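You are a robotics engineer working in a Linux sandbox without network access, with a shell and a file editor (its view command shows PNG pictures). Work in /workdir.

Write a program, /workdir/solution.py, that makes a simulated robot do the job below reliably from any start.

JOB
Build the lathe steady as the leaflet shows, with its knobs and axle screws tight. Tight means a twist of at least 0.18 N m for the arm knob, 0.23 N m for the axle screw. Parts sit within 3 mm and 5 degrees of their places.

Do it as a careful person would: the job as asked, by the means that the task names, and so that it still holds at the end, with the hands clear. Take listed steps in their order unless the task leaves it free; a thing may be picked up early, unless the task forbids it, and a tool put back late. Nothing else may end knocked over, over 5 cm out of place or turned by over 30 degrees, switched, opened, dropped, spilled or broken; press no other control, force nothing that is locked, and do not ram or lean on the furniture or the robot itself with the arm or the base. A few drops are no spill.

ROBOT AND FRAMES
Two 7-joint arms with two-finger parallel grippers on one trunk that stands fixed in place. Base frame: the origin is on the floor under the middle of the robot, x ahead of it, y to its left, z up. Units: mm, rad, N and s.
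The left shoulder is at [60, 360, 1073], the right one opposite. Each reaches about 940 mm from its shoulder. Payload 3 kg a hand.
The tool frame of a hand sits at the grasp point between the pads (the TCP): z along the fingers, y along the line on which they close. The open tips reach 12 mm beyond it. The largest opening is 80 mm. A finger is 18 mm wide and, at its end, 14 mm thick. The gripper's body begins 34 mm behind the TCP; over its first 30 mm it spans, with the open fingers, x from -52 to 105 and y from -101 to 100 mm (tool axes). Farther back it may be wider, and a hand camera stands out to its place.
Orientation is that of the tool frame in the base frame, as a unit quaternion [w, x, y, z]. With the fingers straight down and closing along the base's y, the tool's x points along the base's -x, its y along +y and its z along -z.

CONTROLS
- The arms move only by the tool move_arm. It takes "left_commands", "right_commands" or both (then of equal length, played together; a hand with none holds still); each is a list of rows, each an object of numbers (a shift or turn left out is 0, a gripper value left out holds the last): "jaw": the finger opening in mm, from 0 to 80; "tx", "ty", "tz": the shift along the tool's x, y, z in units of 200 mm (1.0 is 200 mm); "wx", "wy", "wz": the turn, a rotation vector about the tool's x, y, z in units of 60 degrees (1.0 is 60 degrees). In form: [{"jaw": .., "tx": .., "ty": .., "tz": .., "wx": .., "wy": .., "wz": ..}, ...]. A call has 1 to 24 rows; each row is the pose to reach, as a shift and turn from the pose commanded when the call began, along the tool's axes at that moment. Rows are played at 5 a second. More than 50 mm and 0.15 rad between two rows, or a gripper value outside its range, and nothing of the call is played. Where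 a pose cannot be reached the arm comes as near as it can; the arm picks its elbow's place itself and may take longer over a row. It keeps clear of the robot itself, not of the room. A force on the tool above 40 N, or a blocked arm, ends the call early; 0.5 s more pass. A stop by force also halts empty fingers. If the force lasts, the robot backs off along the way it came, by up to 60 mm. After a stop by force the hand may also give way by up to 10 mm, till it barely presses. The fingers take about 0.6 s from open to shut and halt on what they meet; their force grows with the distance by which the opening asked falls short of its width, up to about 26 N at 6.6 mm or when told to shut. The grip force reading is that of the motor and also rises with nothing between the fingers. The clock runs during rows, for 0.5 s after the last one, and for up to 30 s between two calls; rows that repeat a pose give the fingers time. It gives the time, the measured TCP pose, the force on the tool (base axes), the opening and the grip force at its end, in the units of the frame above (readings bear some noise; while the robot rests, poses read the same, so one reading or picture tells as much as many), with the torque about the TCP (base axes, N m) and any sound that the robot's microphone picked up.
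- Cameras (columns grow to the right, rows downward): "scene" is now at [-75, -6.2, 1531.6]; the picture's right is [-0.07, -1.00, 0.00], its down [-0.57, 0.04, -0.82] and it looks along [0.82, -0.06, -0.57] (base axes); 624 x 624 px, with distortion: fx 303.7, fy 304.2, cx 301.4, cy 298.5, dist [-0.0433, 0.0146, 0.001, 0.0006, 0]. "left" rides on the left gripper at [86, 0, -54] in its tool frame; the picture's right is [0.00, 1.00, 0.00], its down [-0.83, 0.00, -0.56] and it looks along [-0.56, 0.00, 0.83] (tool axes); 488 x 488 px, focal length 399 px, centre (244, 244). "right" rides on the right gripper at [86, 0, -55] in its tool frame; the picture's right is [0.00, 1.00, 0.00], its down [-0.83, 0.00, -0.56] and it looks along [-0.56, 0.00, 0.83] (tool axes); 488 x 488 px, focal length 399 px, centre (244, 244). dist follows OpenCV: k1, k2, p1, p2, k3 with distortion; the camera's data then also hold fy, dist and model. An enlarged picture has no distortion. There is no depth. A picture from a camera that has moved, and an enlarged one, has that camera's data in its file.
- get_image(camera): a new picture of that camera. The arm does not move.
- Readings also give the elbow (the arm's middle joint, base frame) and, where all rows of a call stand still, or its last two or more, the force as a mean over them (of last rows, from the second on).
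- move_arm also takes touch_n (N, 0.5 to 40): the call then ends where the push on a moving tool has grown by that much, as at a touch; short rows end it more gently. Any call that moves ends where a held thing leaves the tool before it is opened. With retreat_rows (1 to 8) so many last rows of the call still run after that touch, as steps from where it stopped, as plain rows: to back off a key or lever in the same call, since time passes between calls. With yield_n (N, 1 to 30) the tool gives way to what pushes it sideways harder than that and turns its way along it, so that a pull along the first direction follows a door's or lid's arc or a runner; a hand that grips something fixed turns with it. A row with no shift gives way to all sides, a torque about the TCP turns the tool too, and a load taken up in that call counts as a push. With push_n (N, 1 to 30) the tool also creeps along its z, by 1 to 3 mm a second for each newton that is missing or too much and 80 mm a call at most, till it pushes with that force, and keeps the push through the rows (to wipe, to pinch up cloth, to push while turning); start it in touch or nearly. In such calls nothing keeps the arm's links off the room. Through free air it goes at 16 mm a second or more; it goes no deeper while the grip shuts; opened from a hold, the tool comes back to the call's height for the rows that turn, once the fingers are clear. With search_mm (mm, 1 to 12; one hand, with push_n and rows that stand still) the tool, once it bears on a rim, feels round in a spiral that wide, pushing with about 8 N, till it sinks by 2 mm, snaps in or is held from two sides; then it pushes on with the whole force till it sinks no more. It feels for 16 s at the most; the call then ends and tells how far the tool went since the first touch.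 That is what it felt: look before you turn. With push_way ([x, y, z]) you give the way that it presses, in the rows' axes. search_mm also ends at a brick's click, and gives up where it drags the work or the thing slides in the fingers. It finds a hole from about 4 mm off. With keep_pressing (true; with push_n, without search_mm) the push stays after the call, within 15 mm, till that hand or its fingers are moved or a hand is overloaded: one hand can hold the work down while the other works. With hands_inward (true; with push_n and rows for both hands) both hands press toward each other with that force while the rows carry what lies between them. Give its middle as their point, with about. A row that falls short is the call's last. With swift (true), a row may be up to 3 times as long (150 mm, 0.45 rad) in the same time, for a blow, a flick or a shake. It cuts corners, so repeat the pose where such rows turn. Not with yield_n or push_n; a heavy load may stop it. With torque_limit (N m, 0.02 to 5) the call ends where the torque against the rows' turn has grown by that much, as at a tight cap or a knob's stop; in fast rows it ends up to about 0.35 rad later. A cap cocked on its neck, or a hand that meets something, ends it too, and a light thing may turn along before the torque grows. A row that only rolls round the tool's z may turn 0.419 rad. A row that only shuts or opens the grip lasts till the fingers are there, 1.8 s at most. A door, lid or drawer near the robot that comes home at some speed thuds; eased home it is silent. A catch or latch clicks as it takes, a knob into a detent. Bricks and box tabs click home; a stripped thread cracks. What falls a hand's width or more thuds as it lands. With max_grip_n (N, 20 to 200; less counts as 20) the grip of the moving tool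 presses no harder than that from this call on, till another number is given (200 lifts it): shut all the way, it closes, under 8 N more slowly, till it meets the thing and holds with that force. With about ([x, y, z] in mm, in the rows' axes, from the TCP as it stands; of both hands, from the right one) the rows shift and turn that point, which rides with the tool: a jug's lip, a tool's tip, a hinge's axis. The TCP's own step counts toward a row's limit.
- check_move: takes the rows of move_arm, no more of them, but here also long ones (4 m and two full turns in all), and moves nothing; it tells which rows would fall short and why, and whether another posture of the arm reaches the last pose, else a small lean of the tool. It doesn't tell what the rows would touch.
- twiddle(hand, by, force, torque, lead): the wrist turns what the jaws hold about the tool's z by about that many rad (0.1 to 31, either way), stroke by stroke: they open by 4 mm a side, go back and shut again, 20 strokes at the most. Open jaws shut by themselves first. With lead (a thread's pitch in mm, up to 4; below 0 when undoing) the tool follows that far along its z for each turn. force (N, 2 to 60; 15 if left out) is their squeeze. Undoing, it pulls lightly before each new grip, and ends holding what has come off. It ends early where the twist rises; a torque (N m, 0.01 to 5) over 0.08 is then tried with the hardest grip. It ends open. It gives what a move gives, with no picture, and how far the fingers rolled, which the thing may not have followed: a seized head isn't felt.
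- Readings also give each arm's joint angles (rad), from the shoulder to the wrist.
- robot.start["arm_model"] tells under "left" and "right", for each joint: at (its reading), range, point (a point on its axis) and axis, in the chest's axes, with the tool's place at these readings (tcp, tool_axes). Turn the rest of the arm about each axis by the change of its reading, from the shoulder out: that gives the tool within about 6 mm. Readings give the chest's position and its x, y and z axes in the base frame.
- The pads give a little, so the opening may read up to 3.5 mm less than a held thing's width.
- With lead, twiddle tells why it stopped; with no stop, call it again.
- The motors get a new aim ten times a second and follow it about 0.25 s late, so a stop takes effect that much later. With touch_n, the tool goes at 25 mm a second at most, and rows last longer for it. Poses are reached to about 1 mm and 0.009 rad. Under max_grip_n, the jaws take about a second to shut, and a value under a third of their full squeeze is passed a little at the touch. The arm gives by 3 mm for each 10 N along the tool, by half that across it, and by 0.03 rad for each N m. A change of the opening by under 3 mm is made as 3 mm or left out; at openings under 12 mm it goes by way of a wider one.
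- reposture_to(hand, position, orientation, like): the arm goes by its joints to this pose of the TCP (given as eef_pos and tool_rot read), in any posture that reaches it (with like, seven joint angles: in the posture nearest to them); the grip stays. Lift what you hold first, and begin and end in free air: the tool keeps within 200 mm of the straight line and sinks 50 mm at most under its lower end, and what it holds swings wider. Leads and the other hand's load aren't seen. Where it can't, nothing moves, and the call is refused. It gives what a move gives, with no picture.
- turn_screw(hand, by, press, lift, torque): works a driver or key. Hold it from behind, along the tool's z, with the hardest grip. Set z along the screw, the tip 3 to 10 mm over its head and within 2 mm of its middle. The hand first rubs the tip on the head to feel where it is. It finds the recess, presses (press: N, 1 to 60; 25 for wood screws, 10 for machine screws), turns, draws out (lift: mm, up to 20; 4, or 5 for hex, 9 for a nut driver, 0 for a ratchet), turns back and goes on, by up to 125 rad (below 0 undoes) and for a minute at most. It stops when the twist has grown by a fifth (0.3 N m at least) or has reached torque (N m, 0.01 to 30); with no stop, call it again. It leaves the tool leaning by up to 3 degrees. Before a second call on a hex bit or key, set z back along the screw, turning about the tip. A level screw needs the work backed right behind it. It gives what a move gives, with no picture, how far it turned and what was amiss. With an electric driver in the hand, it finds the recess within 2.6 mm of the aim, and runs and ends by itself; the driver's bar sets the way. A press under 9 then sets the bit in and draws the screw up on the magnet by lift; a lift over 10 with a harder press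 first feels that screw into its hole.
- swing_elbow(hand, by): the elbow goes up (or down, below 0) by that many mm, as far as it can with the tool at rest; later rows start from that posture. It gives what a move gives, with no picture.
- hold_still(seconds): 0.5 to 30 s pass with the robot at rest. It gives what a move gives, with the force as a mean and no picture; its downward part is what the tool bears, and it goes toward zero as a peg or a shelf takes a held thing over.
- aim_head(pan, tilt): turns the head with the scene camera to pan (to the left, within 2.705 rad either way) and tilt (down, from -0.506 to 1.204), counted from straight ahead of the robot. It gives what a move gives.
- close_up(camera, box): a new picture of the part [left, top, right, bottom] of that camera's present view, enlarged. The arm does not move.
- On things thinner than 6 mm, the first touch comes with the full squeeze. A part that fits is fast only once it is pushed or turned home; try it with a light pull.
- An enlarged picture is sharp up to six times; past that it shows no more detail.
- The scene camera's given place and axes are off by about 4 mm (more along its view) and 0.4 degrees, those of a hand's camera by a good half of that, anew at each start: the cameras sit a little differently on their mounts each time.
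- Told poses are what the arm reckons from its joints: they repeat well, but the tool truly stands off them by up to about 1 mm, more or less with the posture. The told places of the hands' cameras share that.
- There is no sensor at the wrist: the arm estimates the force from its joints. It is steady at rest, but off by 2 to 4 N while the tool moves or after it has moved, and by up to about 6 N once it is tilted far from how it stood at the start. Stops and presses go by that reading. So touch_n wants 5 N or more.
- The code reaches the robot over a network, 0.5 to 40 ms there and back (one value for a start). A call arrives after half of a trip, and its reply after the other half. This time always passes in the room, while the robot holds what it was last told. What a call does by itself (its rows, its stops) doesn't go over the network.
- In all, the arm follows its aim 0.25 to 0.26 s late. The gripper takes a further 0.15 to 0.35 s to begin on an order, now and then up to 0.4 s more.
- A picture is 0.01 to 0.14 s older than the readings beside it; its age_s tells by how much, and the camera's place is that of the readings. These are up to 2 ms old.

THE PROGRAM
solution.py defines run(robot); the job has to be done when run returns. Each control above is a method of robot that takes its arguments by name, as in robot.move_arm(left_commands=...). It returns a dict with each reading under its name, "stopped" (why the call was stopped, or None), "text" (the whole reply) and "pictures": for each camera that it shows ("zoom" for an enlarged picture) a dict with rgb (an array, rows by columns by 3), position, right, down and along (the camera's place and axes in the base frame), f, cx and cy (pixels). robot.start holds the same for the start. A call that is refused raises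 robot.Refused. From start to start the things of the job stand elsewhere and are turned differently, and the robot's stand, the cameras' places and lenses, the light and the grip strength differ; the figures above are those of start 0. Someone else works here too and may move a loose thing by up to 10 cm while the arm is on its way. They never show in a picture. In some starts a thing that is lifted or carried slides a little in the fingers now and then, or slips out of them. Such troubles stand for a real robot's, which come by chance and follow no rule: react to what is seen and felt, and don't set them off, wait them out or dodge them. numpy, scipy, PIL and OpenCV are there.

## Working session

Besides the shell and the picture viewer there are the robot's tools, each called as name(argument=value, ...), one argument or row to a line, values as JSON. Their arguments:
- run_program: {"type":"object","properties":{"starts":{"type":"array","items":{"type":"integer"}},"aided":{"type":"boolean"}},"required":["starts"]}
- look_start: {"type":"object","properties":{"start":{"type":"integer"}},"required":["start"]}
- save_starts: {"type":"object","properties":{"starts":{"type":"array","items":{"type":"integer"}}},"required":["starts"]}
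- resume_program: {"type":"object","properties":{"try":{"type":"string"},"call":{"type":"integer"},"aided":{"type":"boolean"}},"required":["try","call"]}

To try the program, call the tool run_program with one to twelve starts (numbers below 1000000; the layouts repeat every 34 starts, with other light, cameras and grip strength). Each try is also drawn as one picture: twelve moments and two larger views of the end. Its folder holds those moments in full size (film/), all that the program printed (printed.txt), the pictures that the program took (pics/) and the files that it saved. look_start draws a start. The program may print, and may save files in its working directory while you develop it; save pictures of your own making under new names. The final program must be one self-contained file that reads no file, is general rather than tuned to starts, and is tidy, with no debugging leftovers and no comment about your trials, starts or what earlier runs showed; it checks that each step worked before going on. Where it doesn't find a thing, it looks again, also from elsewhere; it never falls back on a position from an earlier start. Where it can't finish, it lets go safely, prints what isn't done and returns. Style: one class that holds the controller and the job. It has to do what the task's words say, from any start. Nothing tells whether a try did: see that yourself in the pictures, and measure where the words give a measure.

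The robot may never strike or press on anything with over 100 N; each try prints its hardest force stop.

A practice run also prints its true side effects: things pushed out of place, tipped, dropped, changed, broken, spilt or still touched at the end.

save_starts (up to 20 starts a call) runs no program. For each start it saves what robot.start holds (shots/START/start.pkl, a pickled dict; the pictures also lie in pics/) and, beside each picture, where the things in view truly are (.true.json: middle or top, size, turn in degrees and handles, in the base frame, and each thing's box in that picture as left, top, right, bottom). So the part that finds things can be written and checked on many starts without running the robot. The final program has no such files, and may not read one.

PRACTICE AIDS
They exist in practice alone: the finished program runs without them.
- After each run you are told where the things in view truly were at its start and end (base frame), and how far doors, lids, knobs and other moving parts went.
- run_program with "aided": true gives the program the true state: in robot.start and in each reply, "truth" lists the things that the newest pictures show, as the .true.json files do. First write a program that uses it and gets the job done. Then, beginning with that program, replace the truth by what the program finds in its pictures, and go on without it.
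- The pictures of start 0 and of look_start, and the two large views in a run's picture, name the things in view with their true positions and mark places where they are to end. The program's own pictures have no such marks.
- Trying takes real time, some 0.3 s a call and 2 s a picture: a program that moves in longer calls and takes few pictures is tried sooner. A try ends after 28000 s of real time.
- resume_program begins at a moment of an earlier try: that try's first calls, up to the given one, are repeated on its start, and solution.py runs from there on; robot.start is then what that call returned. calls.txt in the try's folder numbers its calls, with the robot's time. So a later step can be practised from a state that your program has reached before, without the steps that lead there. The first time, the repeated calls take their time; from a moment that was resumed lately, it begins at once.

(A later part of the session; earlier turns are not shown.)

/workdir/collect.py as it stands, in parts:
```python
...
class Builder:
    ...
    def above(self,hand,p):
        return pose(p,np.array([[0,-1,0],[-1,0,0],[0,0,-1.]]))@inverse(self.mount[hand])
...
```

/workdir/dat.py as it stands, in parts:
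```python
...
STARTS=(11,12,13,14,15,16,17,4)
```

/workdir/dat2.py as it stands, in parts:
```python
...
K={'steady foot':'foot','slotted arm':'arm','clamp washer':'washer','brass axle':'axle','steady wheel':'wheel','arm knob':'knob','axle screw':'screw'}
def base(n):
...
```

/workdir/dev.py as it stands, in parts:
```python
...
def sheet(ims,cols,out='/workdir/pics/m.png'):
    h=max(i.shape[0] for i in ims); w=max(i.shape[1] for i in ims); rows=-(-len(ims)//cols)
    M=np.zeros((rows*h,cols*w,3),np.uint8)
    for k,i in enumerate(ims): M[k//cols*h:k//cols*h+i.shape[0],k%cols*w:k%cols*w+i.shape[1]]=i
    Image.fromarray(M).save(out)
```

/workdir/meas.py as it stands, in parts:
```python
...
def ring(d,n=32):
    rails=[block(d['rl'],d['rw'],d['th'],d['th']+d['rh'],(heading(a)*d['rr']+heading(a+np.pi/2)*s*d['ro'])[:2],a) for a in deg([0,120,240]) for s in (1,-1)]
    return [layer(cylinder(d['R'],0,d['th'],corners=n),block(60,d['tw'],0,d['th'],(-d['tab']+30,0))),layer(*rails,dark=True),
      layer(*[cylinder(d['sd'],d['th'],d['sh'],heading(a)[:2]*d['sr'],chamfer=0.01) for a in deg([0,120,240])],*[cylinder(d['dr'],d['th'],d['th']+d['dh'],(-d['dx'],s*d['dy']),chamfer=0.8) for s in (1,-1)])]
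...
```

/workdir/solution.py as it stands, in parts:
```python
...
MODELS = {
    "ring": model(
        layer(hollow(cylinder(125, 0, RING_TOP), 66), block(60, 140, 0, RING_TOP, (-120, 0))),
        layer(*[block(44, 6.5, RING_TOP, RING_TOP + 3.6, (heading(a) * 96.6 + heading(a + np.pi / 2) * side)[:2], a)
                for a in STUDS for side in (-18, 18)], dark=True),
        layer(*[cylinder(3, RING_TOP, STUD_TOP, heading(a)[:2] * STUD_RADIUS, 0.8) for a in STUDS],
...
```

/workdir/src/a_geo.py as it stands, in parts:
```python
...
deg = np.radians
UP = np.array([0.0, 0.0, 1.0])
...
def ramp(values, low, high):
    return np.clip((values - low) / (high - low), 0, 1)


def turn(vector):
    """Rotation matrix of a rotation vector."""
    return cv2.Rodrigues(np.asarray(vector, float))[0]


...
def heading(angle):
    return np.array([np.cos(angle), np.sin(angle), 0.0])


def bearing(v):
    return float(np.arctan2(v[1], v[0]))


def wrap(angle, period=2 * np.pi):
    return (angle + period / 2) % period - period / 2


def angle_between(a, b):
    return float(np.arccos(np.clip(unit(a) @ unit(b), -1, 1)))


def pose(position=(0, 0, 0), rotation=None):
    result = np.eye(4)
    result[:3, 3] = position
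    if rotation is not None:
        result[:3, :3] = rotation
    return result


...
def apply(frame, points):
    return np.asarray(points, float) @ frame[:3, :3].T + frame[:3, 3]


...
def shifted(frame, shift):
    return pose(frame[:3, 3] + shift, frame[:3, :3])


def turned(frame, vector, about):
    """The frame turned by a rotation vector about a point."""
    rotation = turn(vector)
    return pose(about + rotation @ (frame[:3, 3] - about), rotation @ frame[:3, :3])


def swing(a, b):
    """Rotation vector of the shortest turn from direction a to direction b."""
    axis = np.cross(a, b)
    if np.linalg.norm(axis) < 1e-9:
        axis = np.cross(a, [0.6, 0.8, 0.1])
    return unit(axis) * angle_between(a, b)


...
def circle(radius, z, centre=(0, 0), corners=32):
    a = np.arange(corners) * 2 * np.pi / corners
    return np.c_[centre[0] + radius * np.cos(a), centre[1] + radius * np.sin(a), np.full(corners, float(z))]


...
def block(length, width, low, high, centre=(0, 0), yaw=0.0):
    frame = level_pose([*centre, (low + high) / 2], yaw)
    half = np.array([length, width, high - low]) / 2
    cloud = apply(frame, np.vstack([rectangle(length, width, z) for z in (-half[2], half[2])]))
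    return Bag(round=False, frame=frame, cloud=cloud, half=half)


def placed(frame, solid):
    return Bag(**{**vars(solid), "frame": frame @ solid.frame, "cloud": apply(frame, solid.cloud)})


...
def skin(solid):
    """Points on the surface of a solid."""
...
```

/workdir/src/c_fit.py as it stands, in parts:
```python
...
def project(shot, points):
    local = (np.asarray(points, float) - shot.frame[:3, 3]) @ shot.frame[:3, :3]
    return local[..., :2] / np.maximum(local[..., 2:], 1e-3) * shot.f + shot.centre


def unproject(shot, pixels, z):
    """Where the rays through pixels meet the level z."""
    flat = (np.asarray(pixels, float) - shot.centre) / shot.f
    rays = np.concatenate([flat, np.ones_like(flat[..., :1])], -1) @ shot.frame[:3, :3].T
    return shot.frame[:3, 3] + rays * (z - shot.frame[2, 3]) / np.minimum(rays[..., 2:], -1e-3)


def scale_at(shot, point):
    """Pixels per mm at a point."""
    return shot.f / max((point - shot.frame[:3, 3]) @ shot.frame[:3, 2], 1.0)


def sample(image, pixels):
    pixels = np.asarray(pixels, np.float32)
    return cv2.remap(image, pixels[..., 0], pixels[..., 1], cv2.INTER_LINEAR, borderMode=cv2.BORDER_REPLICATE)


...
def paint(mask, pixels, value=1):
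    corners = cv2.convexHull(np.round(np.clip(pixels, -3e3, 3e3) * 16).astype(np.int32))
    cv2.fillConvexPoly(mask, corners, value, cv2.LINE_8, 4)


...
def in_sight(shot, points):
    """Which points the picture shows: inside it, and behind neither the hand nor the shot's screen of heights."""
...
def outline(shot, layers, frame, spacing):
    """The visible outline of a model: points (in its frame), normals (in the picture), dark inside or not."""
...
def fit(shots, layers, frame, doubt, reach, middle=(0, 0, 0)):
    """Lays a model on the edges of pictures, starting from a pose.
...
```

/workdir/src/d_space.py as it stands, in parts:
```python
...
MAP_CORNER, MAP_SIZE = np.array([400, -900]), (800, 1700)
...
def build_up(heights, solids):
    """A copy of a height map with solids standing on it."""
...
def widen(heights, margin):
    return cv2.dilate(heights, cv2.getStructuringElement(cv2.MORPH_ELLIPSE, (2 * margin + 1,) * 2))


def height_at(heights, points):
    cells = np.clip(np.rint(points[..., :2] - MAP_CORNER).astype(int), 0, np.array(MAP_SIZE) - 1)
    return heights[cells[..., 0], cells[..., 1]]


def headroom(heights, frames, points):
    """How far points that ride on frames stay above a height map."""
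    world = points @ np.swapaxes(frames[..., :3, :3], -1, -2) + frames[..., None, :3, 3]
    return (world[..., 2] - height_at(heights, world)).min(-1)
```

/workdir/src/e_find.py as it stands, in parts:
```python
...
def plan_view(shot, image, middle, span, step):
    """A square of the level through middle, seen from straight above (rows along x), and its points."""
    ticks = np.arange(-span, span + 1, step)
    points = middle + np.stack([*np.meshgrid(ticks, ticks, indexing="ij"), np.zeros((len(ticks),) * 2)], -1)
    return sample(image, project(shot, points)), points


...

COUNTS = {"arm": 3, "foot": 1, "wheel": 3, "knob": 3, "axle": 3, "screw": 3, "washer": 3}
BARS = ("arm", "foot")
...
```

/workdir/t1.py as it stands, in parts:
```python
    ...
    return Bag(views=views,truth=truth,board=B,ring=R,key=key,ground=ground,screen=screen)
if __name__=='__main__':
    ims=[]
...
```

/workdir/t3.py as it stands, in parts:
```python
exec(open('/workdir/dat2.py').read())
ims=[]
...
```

View /workdir/pics/m.png

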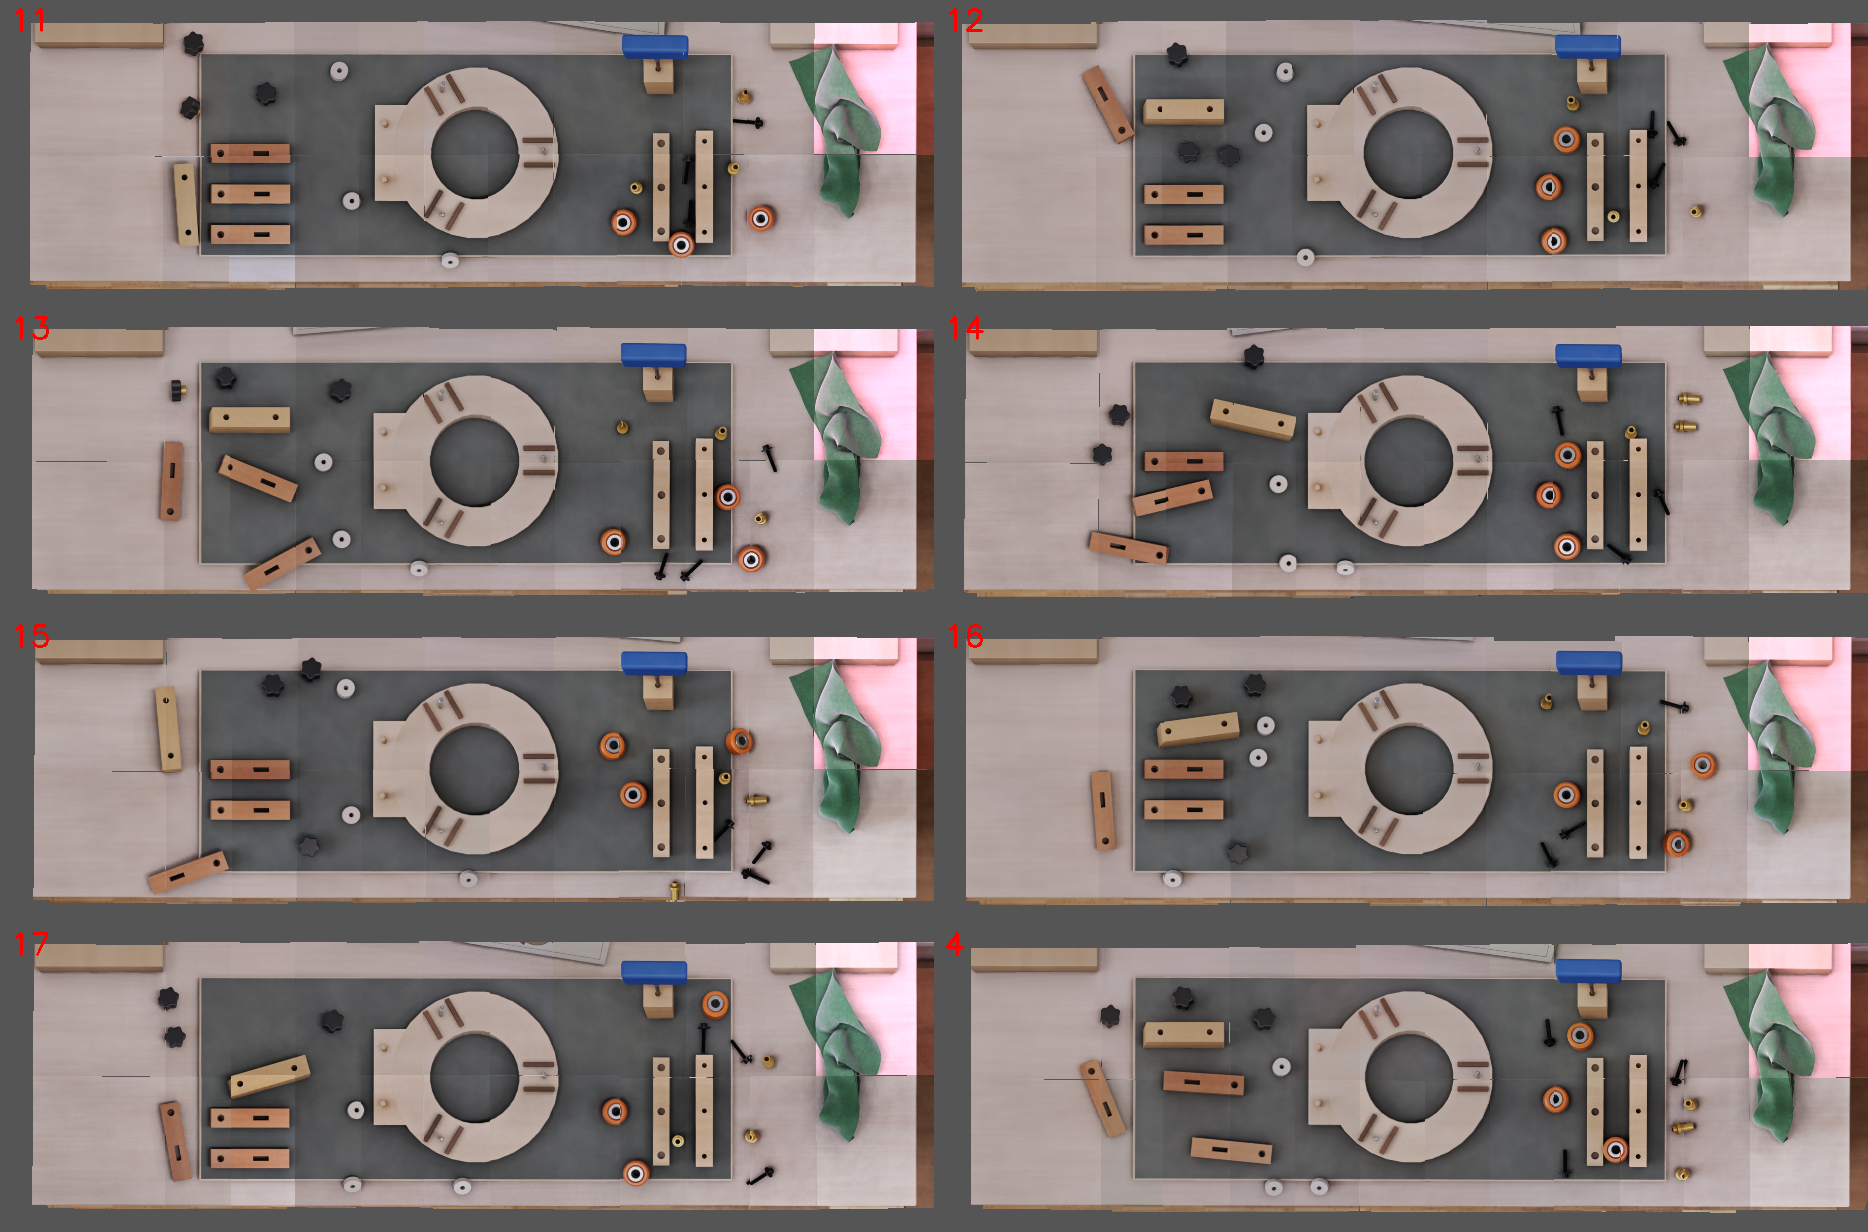

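```bash
cd /workdir && python3 - <<'EOF'
s=open('src/e_find.py').read()
head=s[:s.index('COUNTS = {')]
tail='''COUNTS = {"arm": 3, "foot": 1, "wheel": 3, "axle": 3, "screw": 3, "knob": 3, "washer": 3}
BARS, DISCS = ("arm", "foot"), ("washer", "wheel")
REST_TILTS = {"arm": [0], "foot": [0], "washer": [0, 90], "wheel": [0, 90], "knob": [0, 53, 90, 180],
              "axle": [0, 99, 180], "screw": [80, 180]}


def greenness(logs):
    return logs[..., 1] - (logs[..., 0] + logs[..., 2]) / 2


def tones(shot, ground, level):
    """Log colours, freed of exposure and cast so that the mat, which lies at `level`, reads zero."""
    logs = np.log(cv2.GaussianBlur(shot.image, (0, 0), 1) + 4)
    grid = np.stack(np.meshgrid(*[np.linspace(4, side - 5, 30) for side in shot.size]), -1)
    heights, colours = height_at(ground, unproject(shot, grid, level)), sample(logs, grid)
    usable = (sample(shot.free, grid) > 0) & (np.abs(heights - level) < 35) & (greenness(colours) < 0.15)
    offsets = colours - np.where(np.abs(heights - level)[..., None] < 1, 0, [0.74, 0.65, 0.63])
    return logs - np.median(offsets[usable if usable.any() else ...].reshape(-1, 3), 0).astype(np.float32)


def likeness(kind, logs):
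    """How well colours (see tones) suit a kind of part, from 0 to 1."""
    light, warmth, green = logs.mean(-1), logs[..., 0] - logs[..., 2], greenness(logs)
    if kind in ("knob", "screw"):
        dark = ramp(-light, -0.05, 0.45) if kind == "knob" else ramp(-light, 0.3, 0.9)
        return dark * (1 - ramp(warmth, 0.25, 0.5)) * (1 - ramp(green, 0.1, 0.2))
    if kind == "washer":
        return ramp(light, 0.1, 0.75) * (1 - ramp(warmth, 0.1, 0.3)) * (1 - ramp(green, 0.1, 0.2))
    if kind in BARS:
        return ramp(warmth, 0.2, 0.32) * (0.5 + 0.5 * ramp(green if kind == "foot" else -green, -0.02, 0.02))
    return ramp(warmth, 0.3, 0.55) * (0.2 + 0.8 * ramp(green if kind == "axle" else -green, -0.04, 0.04))


def colour_share(kind, shots, frame):
    """How much of a part's place has the part's colour, in the picture where that is most."""
    solids = MODELS[kind].layers[-1].solids
    points = apply(frame, np.vstack([0.8 * skin(solid)[::3] + 0.2 * solid.frame[:3, 3] for solid in solids]))
    shares = [likeness(kind, sample(shot.tones, project(shot, points)[None])[0][in_sight(shot, points)]) for shot in shots]
    return float(max(share.sum() / max(len(share), 0.3 * len(points)) for share in shares))


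def centred(kind, centre, rotation):
    return pose(centre - rotation @ MODELS[kind].middle, rotation)


def centre_of(thing):
    return apply(thing.pose, MODELS[thing.kind].middle)


def tilt_of(frame):
    return angle_between(frame[:3, 2], UP)


def terrain(heights):
    """A height map with a narrowed and a widened copy, which allow for errors beside steps."""
    return Bag(exact=heights, narrow=-widen(-heights, 2), wide=widen(heights, 2))


def lowered(kind, frame, ground):
    """The frame moved up or down till the part touches the ground."""
    return shifted(frame, -UP * headroom(ground.narrow, frame, MODELS[kind].skin))


def overhang(kind, frame, ground):
    """How far a part's middle lies outside the points that bear it."""
    points = apply(frame, MODELS[kind].skin)
    borne = points[points[:, 2] - height_at(ground.wide, points) < 2, :2]
    if len(borne) < 2:
        return np.inf
    middle = apply(frame, MODELS[kind].middle)[:2]
    return max(0.0, -cv2.pointPolygonTest(cv2.convexHull((borne - middle).astype(np.float32)), (0, 0), True))


def attitudes(kind, tilts, step):
    """Rotations of a part with these tilts, about every so many degrees around."""
    found = []
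    for tilt in tilts:
        span = 360 if tilt % 180 or kind in BARS else 60 if kind == "knob" else 1
        spin = turn(UP * deg(30 if kind == "knob" else 0))
        found += [turn(UP * yaw) @ turn([0, deg(tilt), 0]) @ spin for yaw in deg(np.arange(0, span, step))]
    return found


def levelled(kind, frame):
    """The frame turned to the nearest tilt that the part can have on level ground."""
    if kind in DISCS and frame[2, 2] < 0:
        frame = frame @ pose(2 * MODELS[kind].middle, turn([np.pi, 0, 0]))
    tilt = deg(min(REST_TILTS[kind], key=lambda rest: abs(deg(rest) - tilt_of(frame))))
    axis = heading(bearing(frame[:3, 2])) * np.sin(tilt) + UP * np.cos(tilt)
    return turned(frame, swing(frame[:3, 2], axis), apply(frame, MODELS[kind].middle))


def grounded(kind, frame, shots, ground):
    """The frame moved along the line of sight till the part touches the ground."""
    ray = np.mean([shot.frame[:3, 3] for shot in shots], 0) - apply(frame, MODELS[kind].middle)
    frames = np.array([shifted(frame, ray / ray[2] * rise) for rise in np.arange(-14, 14.1, 1.0)])
    return lowered(kind, frames[np.abs(headroom(ground.narrow, frames, MODELS[kind].skin)).argmin()], ground)


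def examine(kind, shots, frame, ground, reach):
    """Fits a loose part near a pose, as lying flat and as leaning, and gives the likelier with its merit."""
    shape, tip = MODELS[kind], 0.08 if kind in BARS else 0.3
    first = fit(shots, shape.layers, frame, [reach, reach, 3, tip, tip, 0.3], reach, shape.middle)
    things = [Bag(kind=kind, pose=first.pose, flat=False, merit=0.0)]
    for flat, start in ((True, levelled(kind, first.pose)), (False, first.pose)) if first.match > 0.3 else ():
        lean = 0 if flat else tip / 2
        found = fit(shots, shape.layers, grounded(kind, start, shots, ground), [2, 2, 0.5, lean, lean, 0.1], 2.0, shape.middle)
        merit = found.match * min(1.0, found.seen / 25) * ramp(colour_share(kind, shots, found.pose), 0.05, 0.5)
        merit -= 0.06 * (not flat) + 0.05 * min(4.0, overhang(kind, found.pose, ground))
        things.append(Bag(kind=kind, pose=found.pose, flat=flat, merit=float(merit)))
    return max(things, key=lambda thing: thing.merit)


def identify(kind, shots, centre, rotations, ground):
    """The best fit of a part around a place. If no given rotation serves well, all attitudes are tried."""
    def best(choices):
        return max((examine(kind, shots, lowered(kind, centred(kind, centre, rotation), ground), ground, 6.0)
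                    for rotation in choices), key=lambda thing: thing.merit)

    thing = best(rotations)
    if thing.flat and thing.merit > 0.65 or colour_share(kind, shots, thing.pose) < 0.15:
        return thing
    if kind in BARS:
        others = [turn(rotation[:, axis] * tip) @ rotation for rotation in rotations[:2]
                  for axis, tip in ((0, 0.3), (0, -0.3), (1, 0.1), (1, -0.1))]
    else:
        others = attitudes(kind, {"screw": (55, 85, 115), "axle": (45, 80, 115), "knob": (25, 55, 90)}.get(kind, (25, 55)), 45)
    return max(thing, best(others), key=lambda thing: thing.merit)


def stencil(kind, rotation, step):
    """A filter that answers to a part's outline as seen from above."""
    half = int((70 if kind in BARS else 32) / step)
    frame, body = centred(kind, np.zeros(3), rotation), np.zeros((2 * half + 1,) * 2, np.uint8)
    for solid in MODELS[kind].solids:
        paint(body, apply(frame, solid.cloud)[:, 1::-1] / step + half)
    around = cv2.dilate(body, np.ones((7, 7), np.uint8)).astype(np.float32) - body
    if kind == "washer" and rotation[2, 2] > 0.9:
        body[half - 1:half + 2, half - 1:half + 2], around[half - 1:half + 2, half - 1:half + 2] = 0, 30
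    return (body / body.sum() - around / around.sum()).astype(np.float32)


def mosaic(shots, level):
    """The tones of pictures that were taken from one place, as seen from above on a level."""
    middle = np.mean([unproject(shot, (shot.size - 1) / 2, level) for shot in shots], 0)
    view = None
    for shot in shots:
        colours, points = plan_view(shot, shot.tones, middle, 250, 2)
        pixels = project(shot, points)
        seen = ((pixels > -4) & (pixels < shot.size + 3)).all(-1) & (sample(shot.free, pixels) > 0)
        view = view or Bag(tones=colours, points=points, seen=seen, step=2, eye=shot.frame[:3, 3])
        view.tones[seen], view.seen = colours[seen], view.seen | seen
    return view


def footprint(solids, view, margin):
    """The mask of solids in a view from above."""
    mask, level = np.zeros(view.seen.shape, np.uint8), view.points[0, 0, 2]
    for solid in solids:
        points = view.eye + (solid.cloud - view.eye) * (level - view.eye[2]) / (solid.cloud[:, 2:] - view.eye[2])
        paint(mask, (points - view.points[0, 0])[:, 1::-1] / view.step)
    return widen(mask, int(np.ceil(margin / view.step))) > 0


def sightings(kind, view, ground, known, count):
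    """Places that look like a part: (strength, centre, likely rotations). `known` solids are left out."""
    rotations = attitudes(kind, REST_TILTS[kind], 10 if kind in BARS else 15)
    rise = height_at(ground.wide, view.points) - view.points[..., 2]
    vacant = view.seen & ~footprint(known, view, 2)
    evidence = (likeness(kind, view.tones) * vacant).astype(np.float32)
    answers = np.array([cv2.filter2D(evidence, -1, stencil(kind, rotation, view.step)) for rotation in rotations])
    best = answers.max(0) * (vacant & (rise > -25) & (rise < 60))
    for _ in range(count):
        peak = np.unravel_index(best.argmax(), best.shape)
        order = np.argsort(-answers[(slice(None), *peak)])
        chosen = [*order[:2], *[index for index in order if rotations[index][2, 2] > 0.9][:1]]
        centre = view.points[peak]
        lift = height_at(ground.narrow, centre) + 8 - centre[2]
        yield best[peak], centre + (view.eye - centre) * lift / (view.eye - centre)[2], [rotations[i] for i in set(chosen)]
        best[np.linalg.norm(view.points - centre, axis=-1) < (40 if kind in BARS else 14)] = 0


def facing(shots, point):
    """The shots that show some of the surroundings of a point."""
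    return [shot for shot in shots if (np.abs(project(shot, point) - shot.size / 2) < shot.size / 2 + 25).all()]


def overlap(first, second):
    """Whether two fits claim the same room."""
    near = np.linalg.norm(centre_of(first) - centre_of(second))
    return near < (25 if first.kind in BARS else 7 if "screw" in (first.kind, second.kind) else 15)


def find_parts(kind, wanted, shots, views, ground, known):
    """The best `wanted` loose parts of a kind."""
    found, tried = [], []
    places = [place for view in views for place in sightings(kind, view, ground, known, wanted + 3)]
    for strength, centre, rotations in sorted(places, key=lambda place: -place[0]):
        if strength < 0.08 or len(tried) > wanted + 8 or sum(thing.merit > 0.5 for thing in found) >= wanted:
            break
        spots = tried + [centre_of(thing) for thing in found if thing.merit > 0.5]
        if all(np.hypot(*(centre - spot)[:2]) > 8 for spot in spots) and facing(shots, centre):
            tried.append(centre)
            thing = identify(kind, facing(shots, centre), centre, rotations, ground)
            if thing.merit > max([0.3] + [other.merit for other in found if overlap(thing, other)]):
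                found = [other for other in found if not overlap(thing, other)] + [thing]
    return sorted(found, key=lambda thing: -thing.merit)[:wanted]


def bench_heights(board):
    """Height map of the bench and the board, with a wall where the leaflet stands and blocks for other things."""
    solids = [block(900, 1350, -50, -BOARD_TOP, (255, 0)), block(310, 800, -BOARD_TOP, 0), *MODELS["board"].solids[1:],
              block(200, 760, 0, 300, (285, 0)), block(200, 220, 0, 25, (262, 555)), block(200, 220, 0, 25, (262, -555))]
    return build_up(np.zeros(MAP_SIZE, np.float32), [placed(board, solid) for solid in solids])


def solids_of(things):
    return [placed(thing.pose, solid) for thing in things for solid in MODELS[thing.kind].solids]
'''
open('src/e_find.py','w').write(head+tail)
EOF
cat > det.py <<'EOF'
exec(open('/workdir/dat2.py').read())
COL={'arm':(255,0,255),'foot':(0,255,255),'wheel':(0,255,0),'knob':(255,255,0),'axle':(0,0,255),'screw':(255,0,0),'washer':(255,0,0)}
def scene(n):
    S=base(n); t0=time.time(); G=terrain(S.ground); S.G=G
    views=[mosaic(g,S.board[2,3]+6) for g in S.stations]; S.views=views
    known=[placed(S.board,s) for s in MODELS['board'].solids[1:]]+solids_of([S.key])+solids_of([S.ring])[1:]; S.things=[]; S.times={}
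    for kind,c in COUNTS.items():
        t=time.time(); S.things+=find_parts(kind,c,S.tiles,views,G,known+solids_of(S.things)); S.times[kind]=round(time.time()-t,1)
    return S
def crop(S,t,size=150):
    c=centre_of(t); s=min(facing(S.tiles,c),key=lambda s:np.abs(project(s,c)-244).max()); p=project(s,c); r=(75 if t.kind in BARS else 32)*scale_at(s,c)
    k=size/2/r; A=np.array([[k,0,size/2-k*p[0]],[0,k,size/2-k*p[1]]]); im=cv2.warpAffine(s.image.astype(np.uint8),A,(size,size))
    P,N,D=outline(s,MODELS[t.kind].layers,t.pose,4)
    for u in project(s,apply(t.pose,P)):
        x,y=np.round(A@[*u,1]).astype(int)
        if 0<=x<size and 0<=y<size: im[y,x]=COL[t.kind]
    cv2.putText(im,'%.2f %d%s'%(t.merit,round(np.degrees(tilt_of(t.pose))),'' if t.flat else '*'),(2,12),0,.42,(255,0,255),1); return im
if __name__=='__main__':
  ims=[]
  for n in [int(a) for a in sys.argv[1:]] or STARTS:
    S=scene(n); print('---',n,len(S.things),S.times)
    pickle.dump(Bag(board=S.board,ring=S.ring,key=S.key,things=S.things),open(f'/workdir/pics/scene{n}.pkl','wb'))
    for k in COUNTS:
        out=[]; T=[t for t in S.things if t.kind==k]
        for t in T:
            c=centre_of(t); u=min([u for u in S.truth if K.get(u['name'])==k],key=lambda u:np.linalg.norm(u['centre']-c)); e=np.linalg.norm(u['centre']-c); dt=np.degrees(tilt_of(t.pose))-u['tilt']
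            bad=e>2.5 or abs(dt)>4 or (k=='arm' and abs(wrap(bearing(t.pose[:3,0])-deg(u['yaw'])))>.05)
            if e>30 and k in('knob','screw'): bad=False
            if bad or t.merit<.5: out.append('%.2f [e%.1f tilt %d%+.0f flat%d %s]'%(t.merit,e,u['tilt'],dt,t.flat,c.round()))
        if out or len(T)<COUNTS[k]: print('  ',k,*out,'MISSING' if len(T)<COUNTS[k] else '')
        if k not in BARS: ims+=[crop(S,t,125) for t in T]+[np.zeros((9,9,3),np.uint8)]*(COUNTS[k]-len(T))
  sheet(ims,15)
EOF
time python3 det.py
```

```text
--- 11 19 {'arm': 1.5, 'foot': 0.9, 'wheel': 1.2, 'axle': 2.6, 'screw': 11.4, 'knob': 16.6, 'washer': 5.5}
   screw 0.50 [e1.0 tilt 79+1 flat1 [ 665. -434.  755.]] 
   washer 0.39 [e685.4 tilt 38+38 flat0 [ 567. -760.  753.]] 
--- 12 16 {'arm': 2.7, 'foot': 0.8, 'wheel': 5.2, 'axle': 3.1, 'screw': 2.6, 'knob': 29.1, 'washer': 1.6}
   wheel MISSING
   knob 0.57 [e1.7 tilt 0+8 flat0 [750. 208. 761.]] MISSING
   washer 0.79 [e3.6 tilt 0+0 flat1 [876. 123. 756.]] 
--- 13 19 {'arm': 1.5, 'foot': 0.7, 'wheel': 2.5, 'axle': 1.0, 'screw': 8.0, 'knob': 6.7, 'washer': 4.2}
   screw 0.45 [e18.2 tilt 96+84 flat1 [ 582. -379.  763.]] 
   knob 0.52 [e3.9 tilt 0+53 flat1 [880. 310. 763.]] 
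   washer 0.96 [e3.7 tilt 0+0 flat1 [639. 137. 756.]] 0.76 [e4.2 tilt 0+0 flat1 [754. 164. 757.]] 0.38 [e740.2 tilt 39+57 flat0 [ 576. -719.  754.]] 
--- 14 19 {'arm': 2.2, 'foot': 1.4, 'wheel': 4.8, 'axle': 1.5, 'screw': 4.0, 'knob': 5.0, 'washer': 6.2}
   wheel 0.42 [e789.3 tilt 0+90 flat1 [ 373. -408.   19.]] 
   washer 0.44 [e745.1 tilt 47+43 flat1 [ 571. -712.  752.]] 
--- 15 16 {'arm': 2.2, 'foot': 0.8, 'wheel': 6.9, 'axle': 1.4, 'screw': 5.1, 'knob': 23.1, 'washer': 6.8}
   wheel 0.33 [e872.9 tilt 0+75 flat0 [373.  15.  21.]] MISSING
   knob 0.49 [e2.5 tilt 0+13 flat0 [642. 188. 762.]] MISSING
   washer 0.79 [e4.4 tilt 0+0 flat1 [876. 132. 757.]] 0.34 [e474.9 tilt 0+76 flat0 [570. 585. 754.]] 
--- 16 18 {'arm': 1.3, 'foot': 1.0, 'wheel': 7.4, 'axle': 2.1, 'screw': 2.4, 'knob': 19.4, 'washer': 2.3}
   wheel 0.36 [e784.1 tilt 20+55 flat0 [ 379. -542.   20.]] 0.35 [e781.1 tilt 20+55 flat0 [ 380. -504.   20.]] 0.33 [e790.0 tilt 20+78 flat0 [ 378. -581.   20.]] 
   knob MISSING
--- 17 16 {'arm': 1.0, 'foot': 0.7, 'wheel': 5.3, 'axle': 1.8, 'screw': 2.7, 'knob': 8.7, 'washer': 5.8}
   wheel MISSING
   washer MISSING
--- 4 18 {'arm': 2.3, 'foot': 1.8, 'wheel': 8.3, 'axle': 1.3, 'screw': 2.9, 'knob': 14.2, 'washer': 5.2}
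   wheel 0.37 [e786.3 tilt 0+90 flat1 [ 381. -465.   19.]] 0.37 [e786.8 tilt 0+90 flat1 [ 381. -505.   19.]] 
   washer MISSING
real	4m43.059s
user	4m37.130s
sys	0m0.577s
```

View /workdir/pics/m.png

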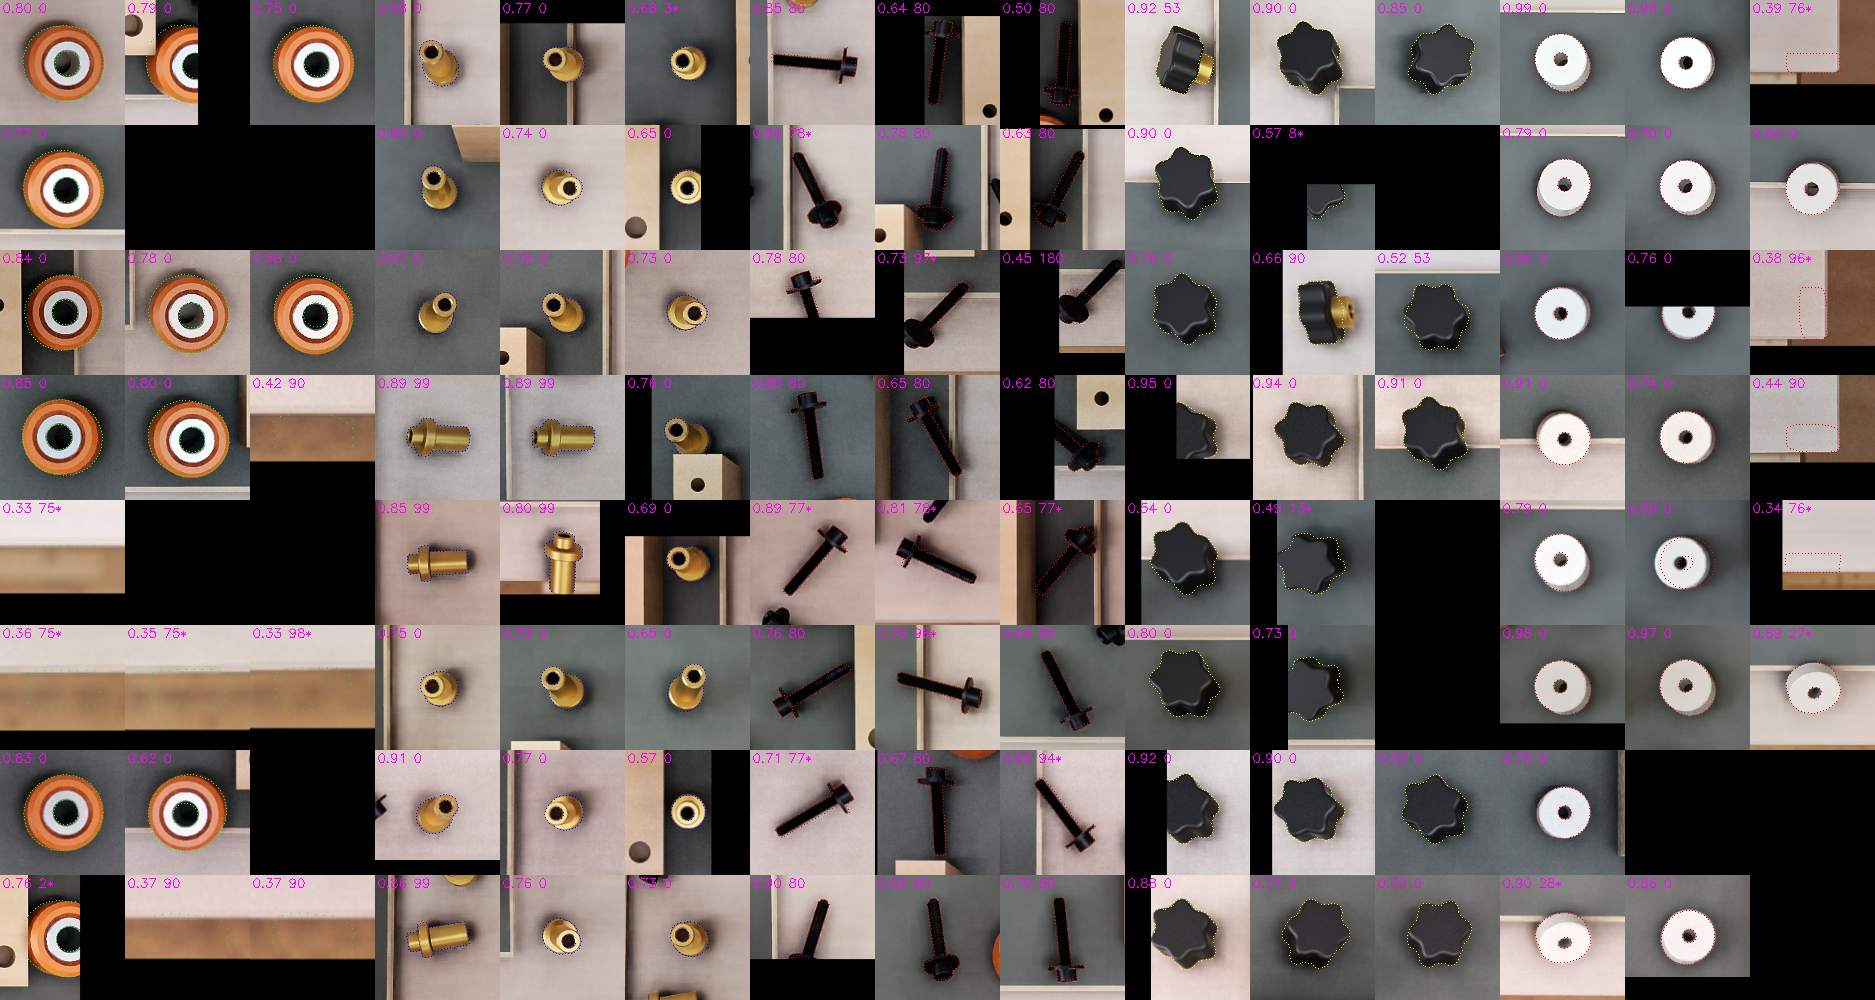

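```bash
cd /workdir && cat > t4.py <<'EOF'
exec(open('/workdir/dat2.py').read())
st={}
for n in STARTS:
    S=base(n)
    for u in S.truth:
        k=K.get(u['name'])
        if not k: continue
        c=np.array(u['centre'])
        for s in facing(S.tiles,c):
            a=deg(u['yaw'])
            if k=='wheel': P=c+circle(15,9,corners=12)
            elif k=='washer': P=c+circle(7,3,corners=12)
            elif k in BARS: P=c+np.array([heading(a)*d+UP*(6 if k=='arm' else 15)+heading(a+np.pi/2)*e for d in(-20,-10,0,50) for e in(-8,8)])
            elif k=='knob': P=c+circle(7,9,corners=12)
            else: P=c+circle(2,0,corners=6)
            if not in_sight(s,P+UP*5).all(): continue
            T=np.median(sample(s.tones,project(s,P)[None])[0],0); kk=k+('T' if k=='washer' and u['tilt']>15 else '')
            st.setdefault(kk,[]).append([T.mean(),T[0]-T[2],greenness(T)])
    for kk,P in (('table',[[590,y+S.board[1,3],740] for y in(-100,100,250)]+[[700,S.board[1,3]+y,740] for y in(520,560)]),('ring',apply(S.ring.pose,circle(95,18,corners=6)[1::2]))):
        for p in P:
            for s in facing(S.tiles,np.array(p)):
                if in_sight(s,np.array([p])+UP*5)[0]: T=sample(s.tones,project(s,np.array([p]))[None])[0,0]; st.setdefault(kk,[]).append([T.mean(),T[0]-T[2],greenness(T)])
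for k,v in st.items(): print(k,len(v),*[nm+str(np.percentile(np.array(v)[:,i],[2,15,50,85,98])) for i,nm in enumerate(('L','W','G'))])
ims=[]
for n in STARTS:
    S=base(n)
    for u in S.truth:
        if K.get(u['name'])=='washer' and u['tilt']>15:
            c=np.array(u['centre'])
            for s in facing(S.tiles,c)[:2]:
                ims.append(cv2.getRectSubPix(s.image.astype(np.uint8),(120,120),tuple(map(float,project(s,c)))))
sheet(ims,10)
EOF
python3 t4.py
```

```text
foot 8 L[0.53 0.54 0.56 0.57 0.57] W[0.38 0.38 0.41 0.42 0.42] G[0.03 0.03 0.04 0.04 0.05]
arm 22 L[0.28 0.35 0.46 0.5  0.53] W[0.48 0.49 0.56 0.67 0.72] G[-0.08 -0.03 -0.02 -0.01 -0.01]
washer 28 L[0.71 0.74 0.76 0.79 0.83] W[0.02 0.03 0.05 0.06 0.06] G[-0.04 -0.03 -0.03 -0.02 -0.02]
wheel 40 L[0.02 0.21 0.29 0.49 0.56] W[0.56 0.67 1.07 1.28 1.49] G[-0.09 -0.06 -0.    0.09  0.12]
axle 48 L[-2.51 -0.24  0.14  0.4   0.59] W[0.56 0.71 0.92 1.08 1.21] G[-0.06  0.14  0.19  0.22  0.24]
washerT 17 L[0.71 0.74 0.8  0.82 0.84] W[0.01 0.02 0.03 0.05 0.06] G[-0.03 -0.03 -0.02 -0.02 -0.02]
knob 28 L[-0.89 -0.8  -0.75 -0.47 -0.21] W[-0.06 -0.04 -0.02  0.02  0.07] G[-0.07 -0.06 -0.05 -0.04 -0.03]
screw 19 L[-2.75 -2.63 -2.48 -2.17 -1.73] W[-0.18 -0.07 -0.01  0.1   0.14] G[-0.16 -0.12 -0.08 -0.05 -0.04]
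table 64 L[0.43 0.6  0.65 0.67 0.69] W[0.08 0.1  0.11 0.13 0.14] G[-0.05 -0.05 -0.04 -0.04 -0.03]
ring 46 L[0.64 0.67 0.7  0.73 0.76] W[0.1  0.12 0.13 0.14 0.15] G[-0.03 -0.03 -0.03 -0.02 -0.02]
```

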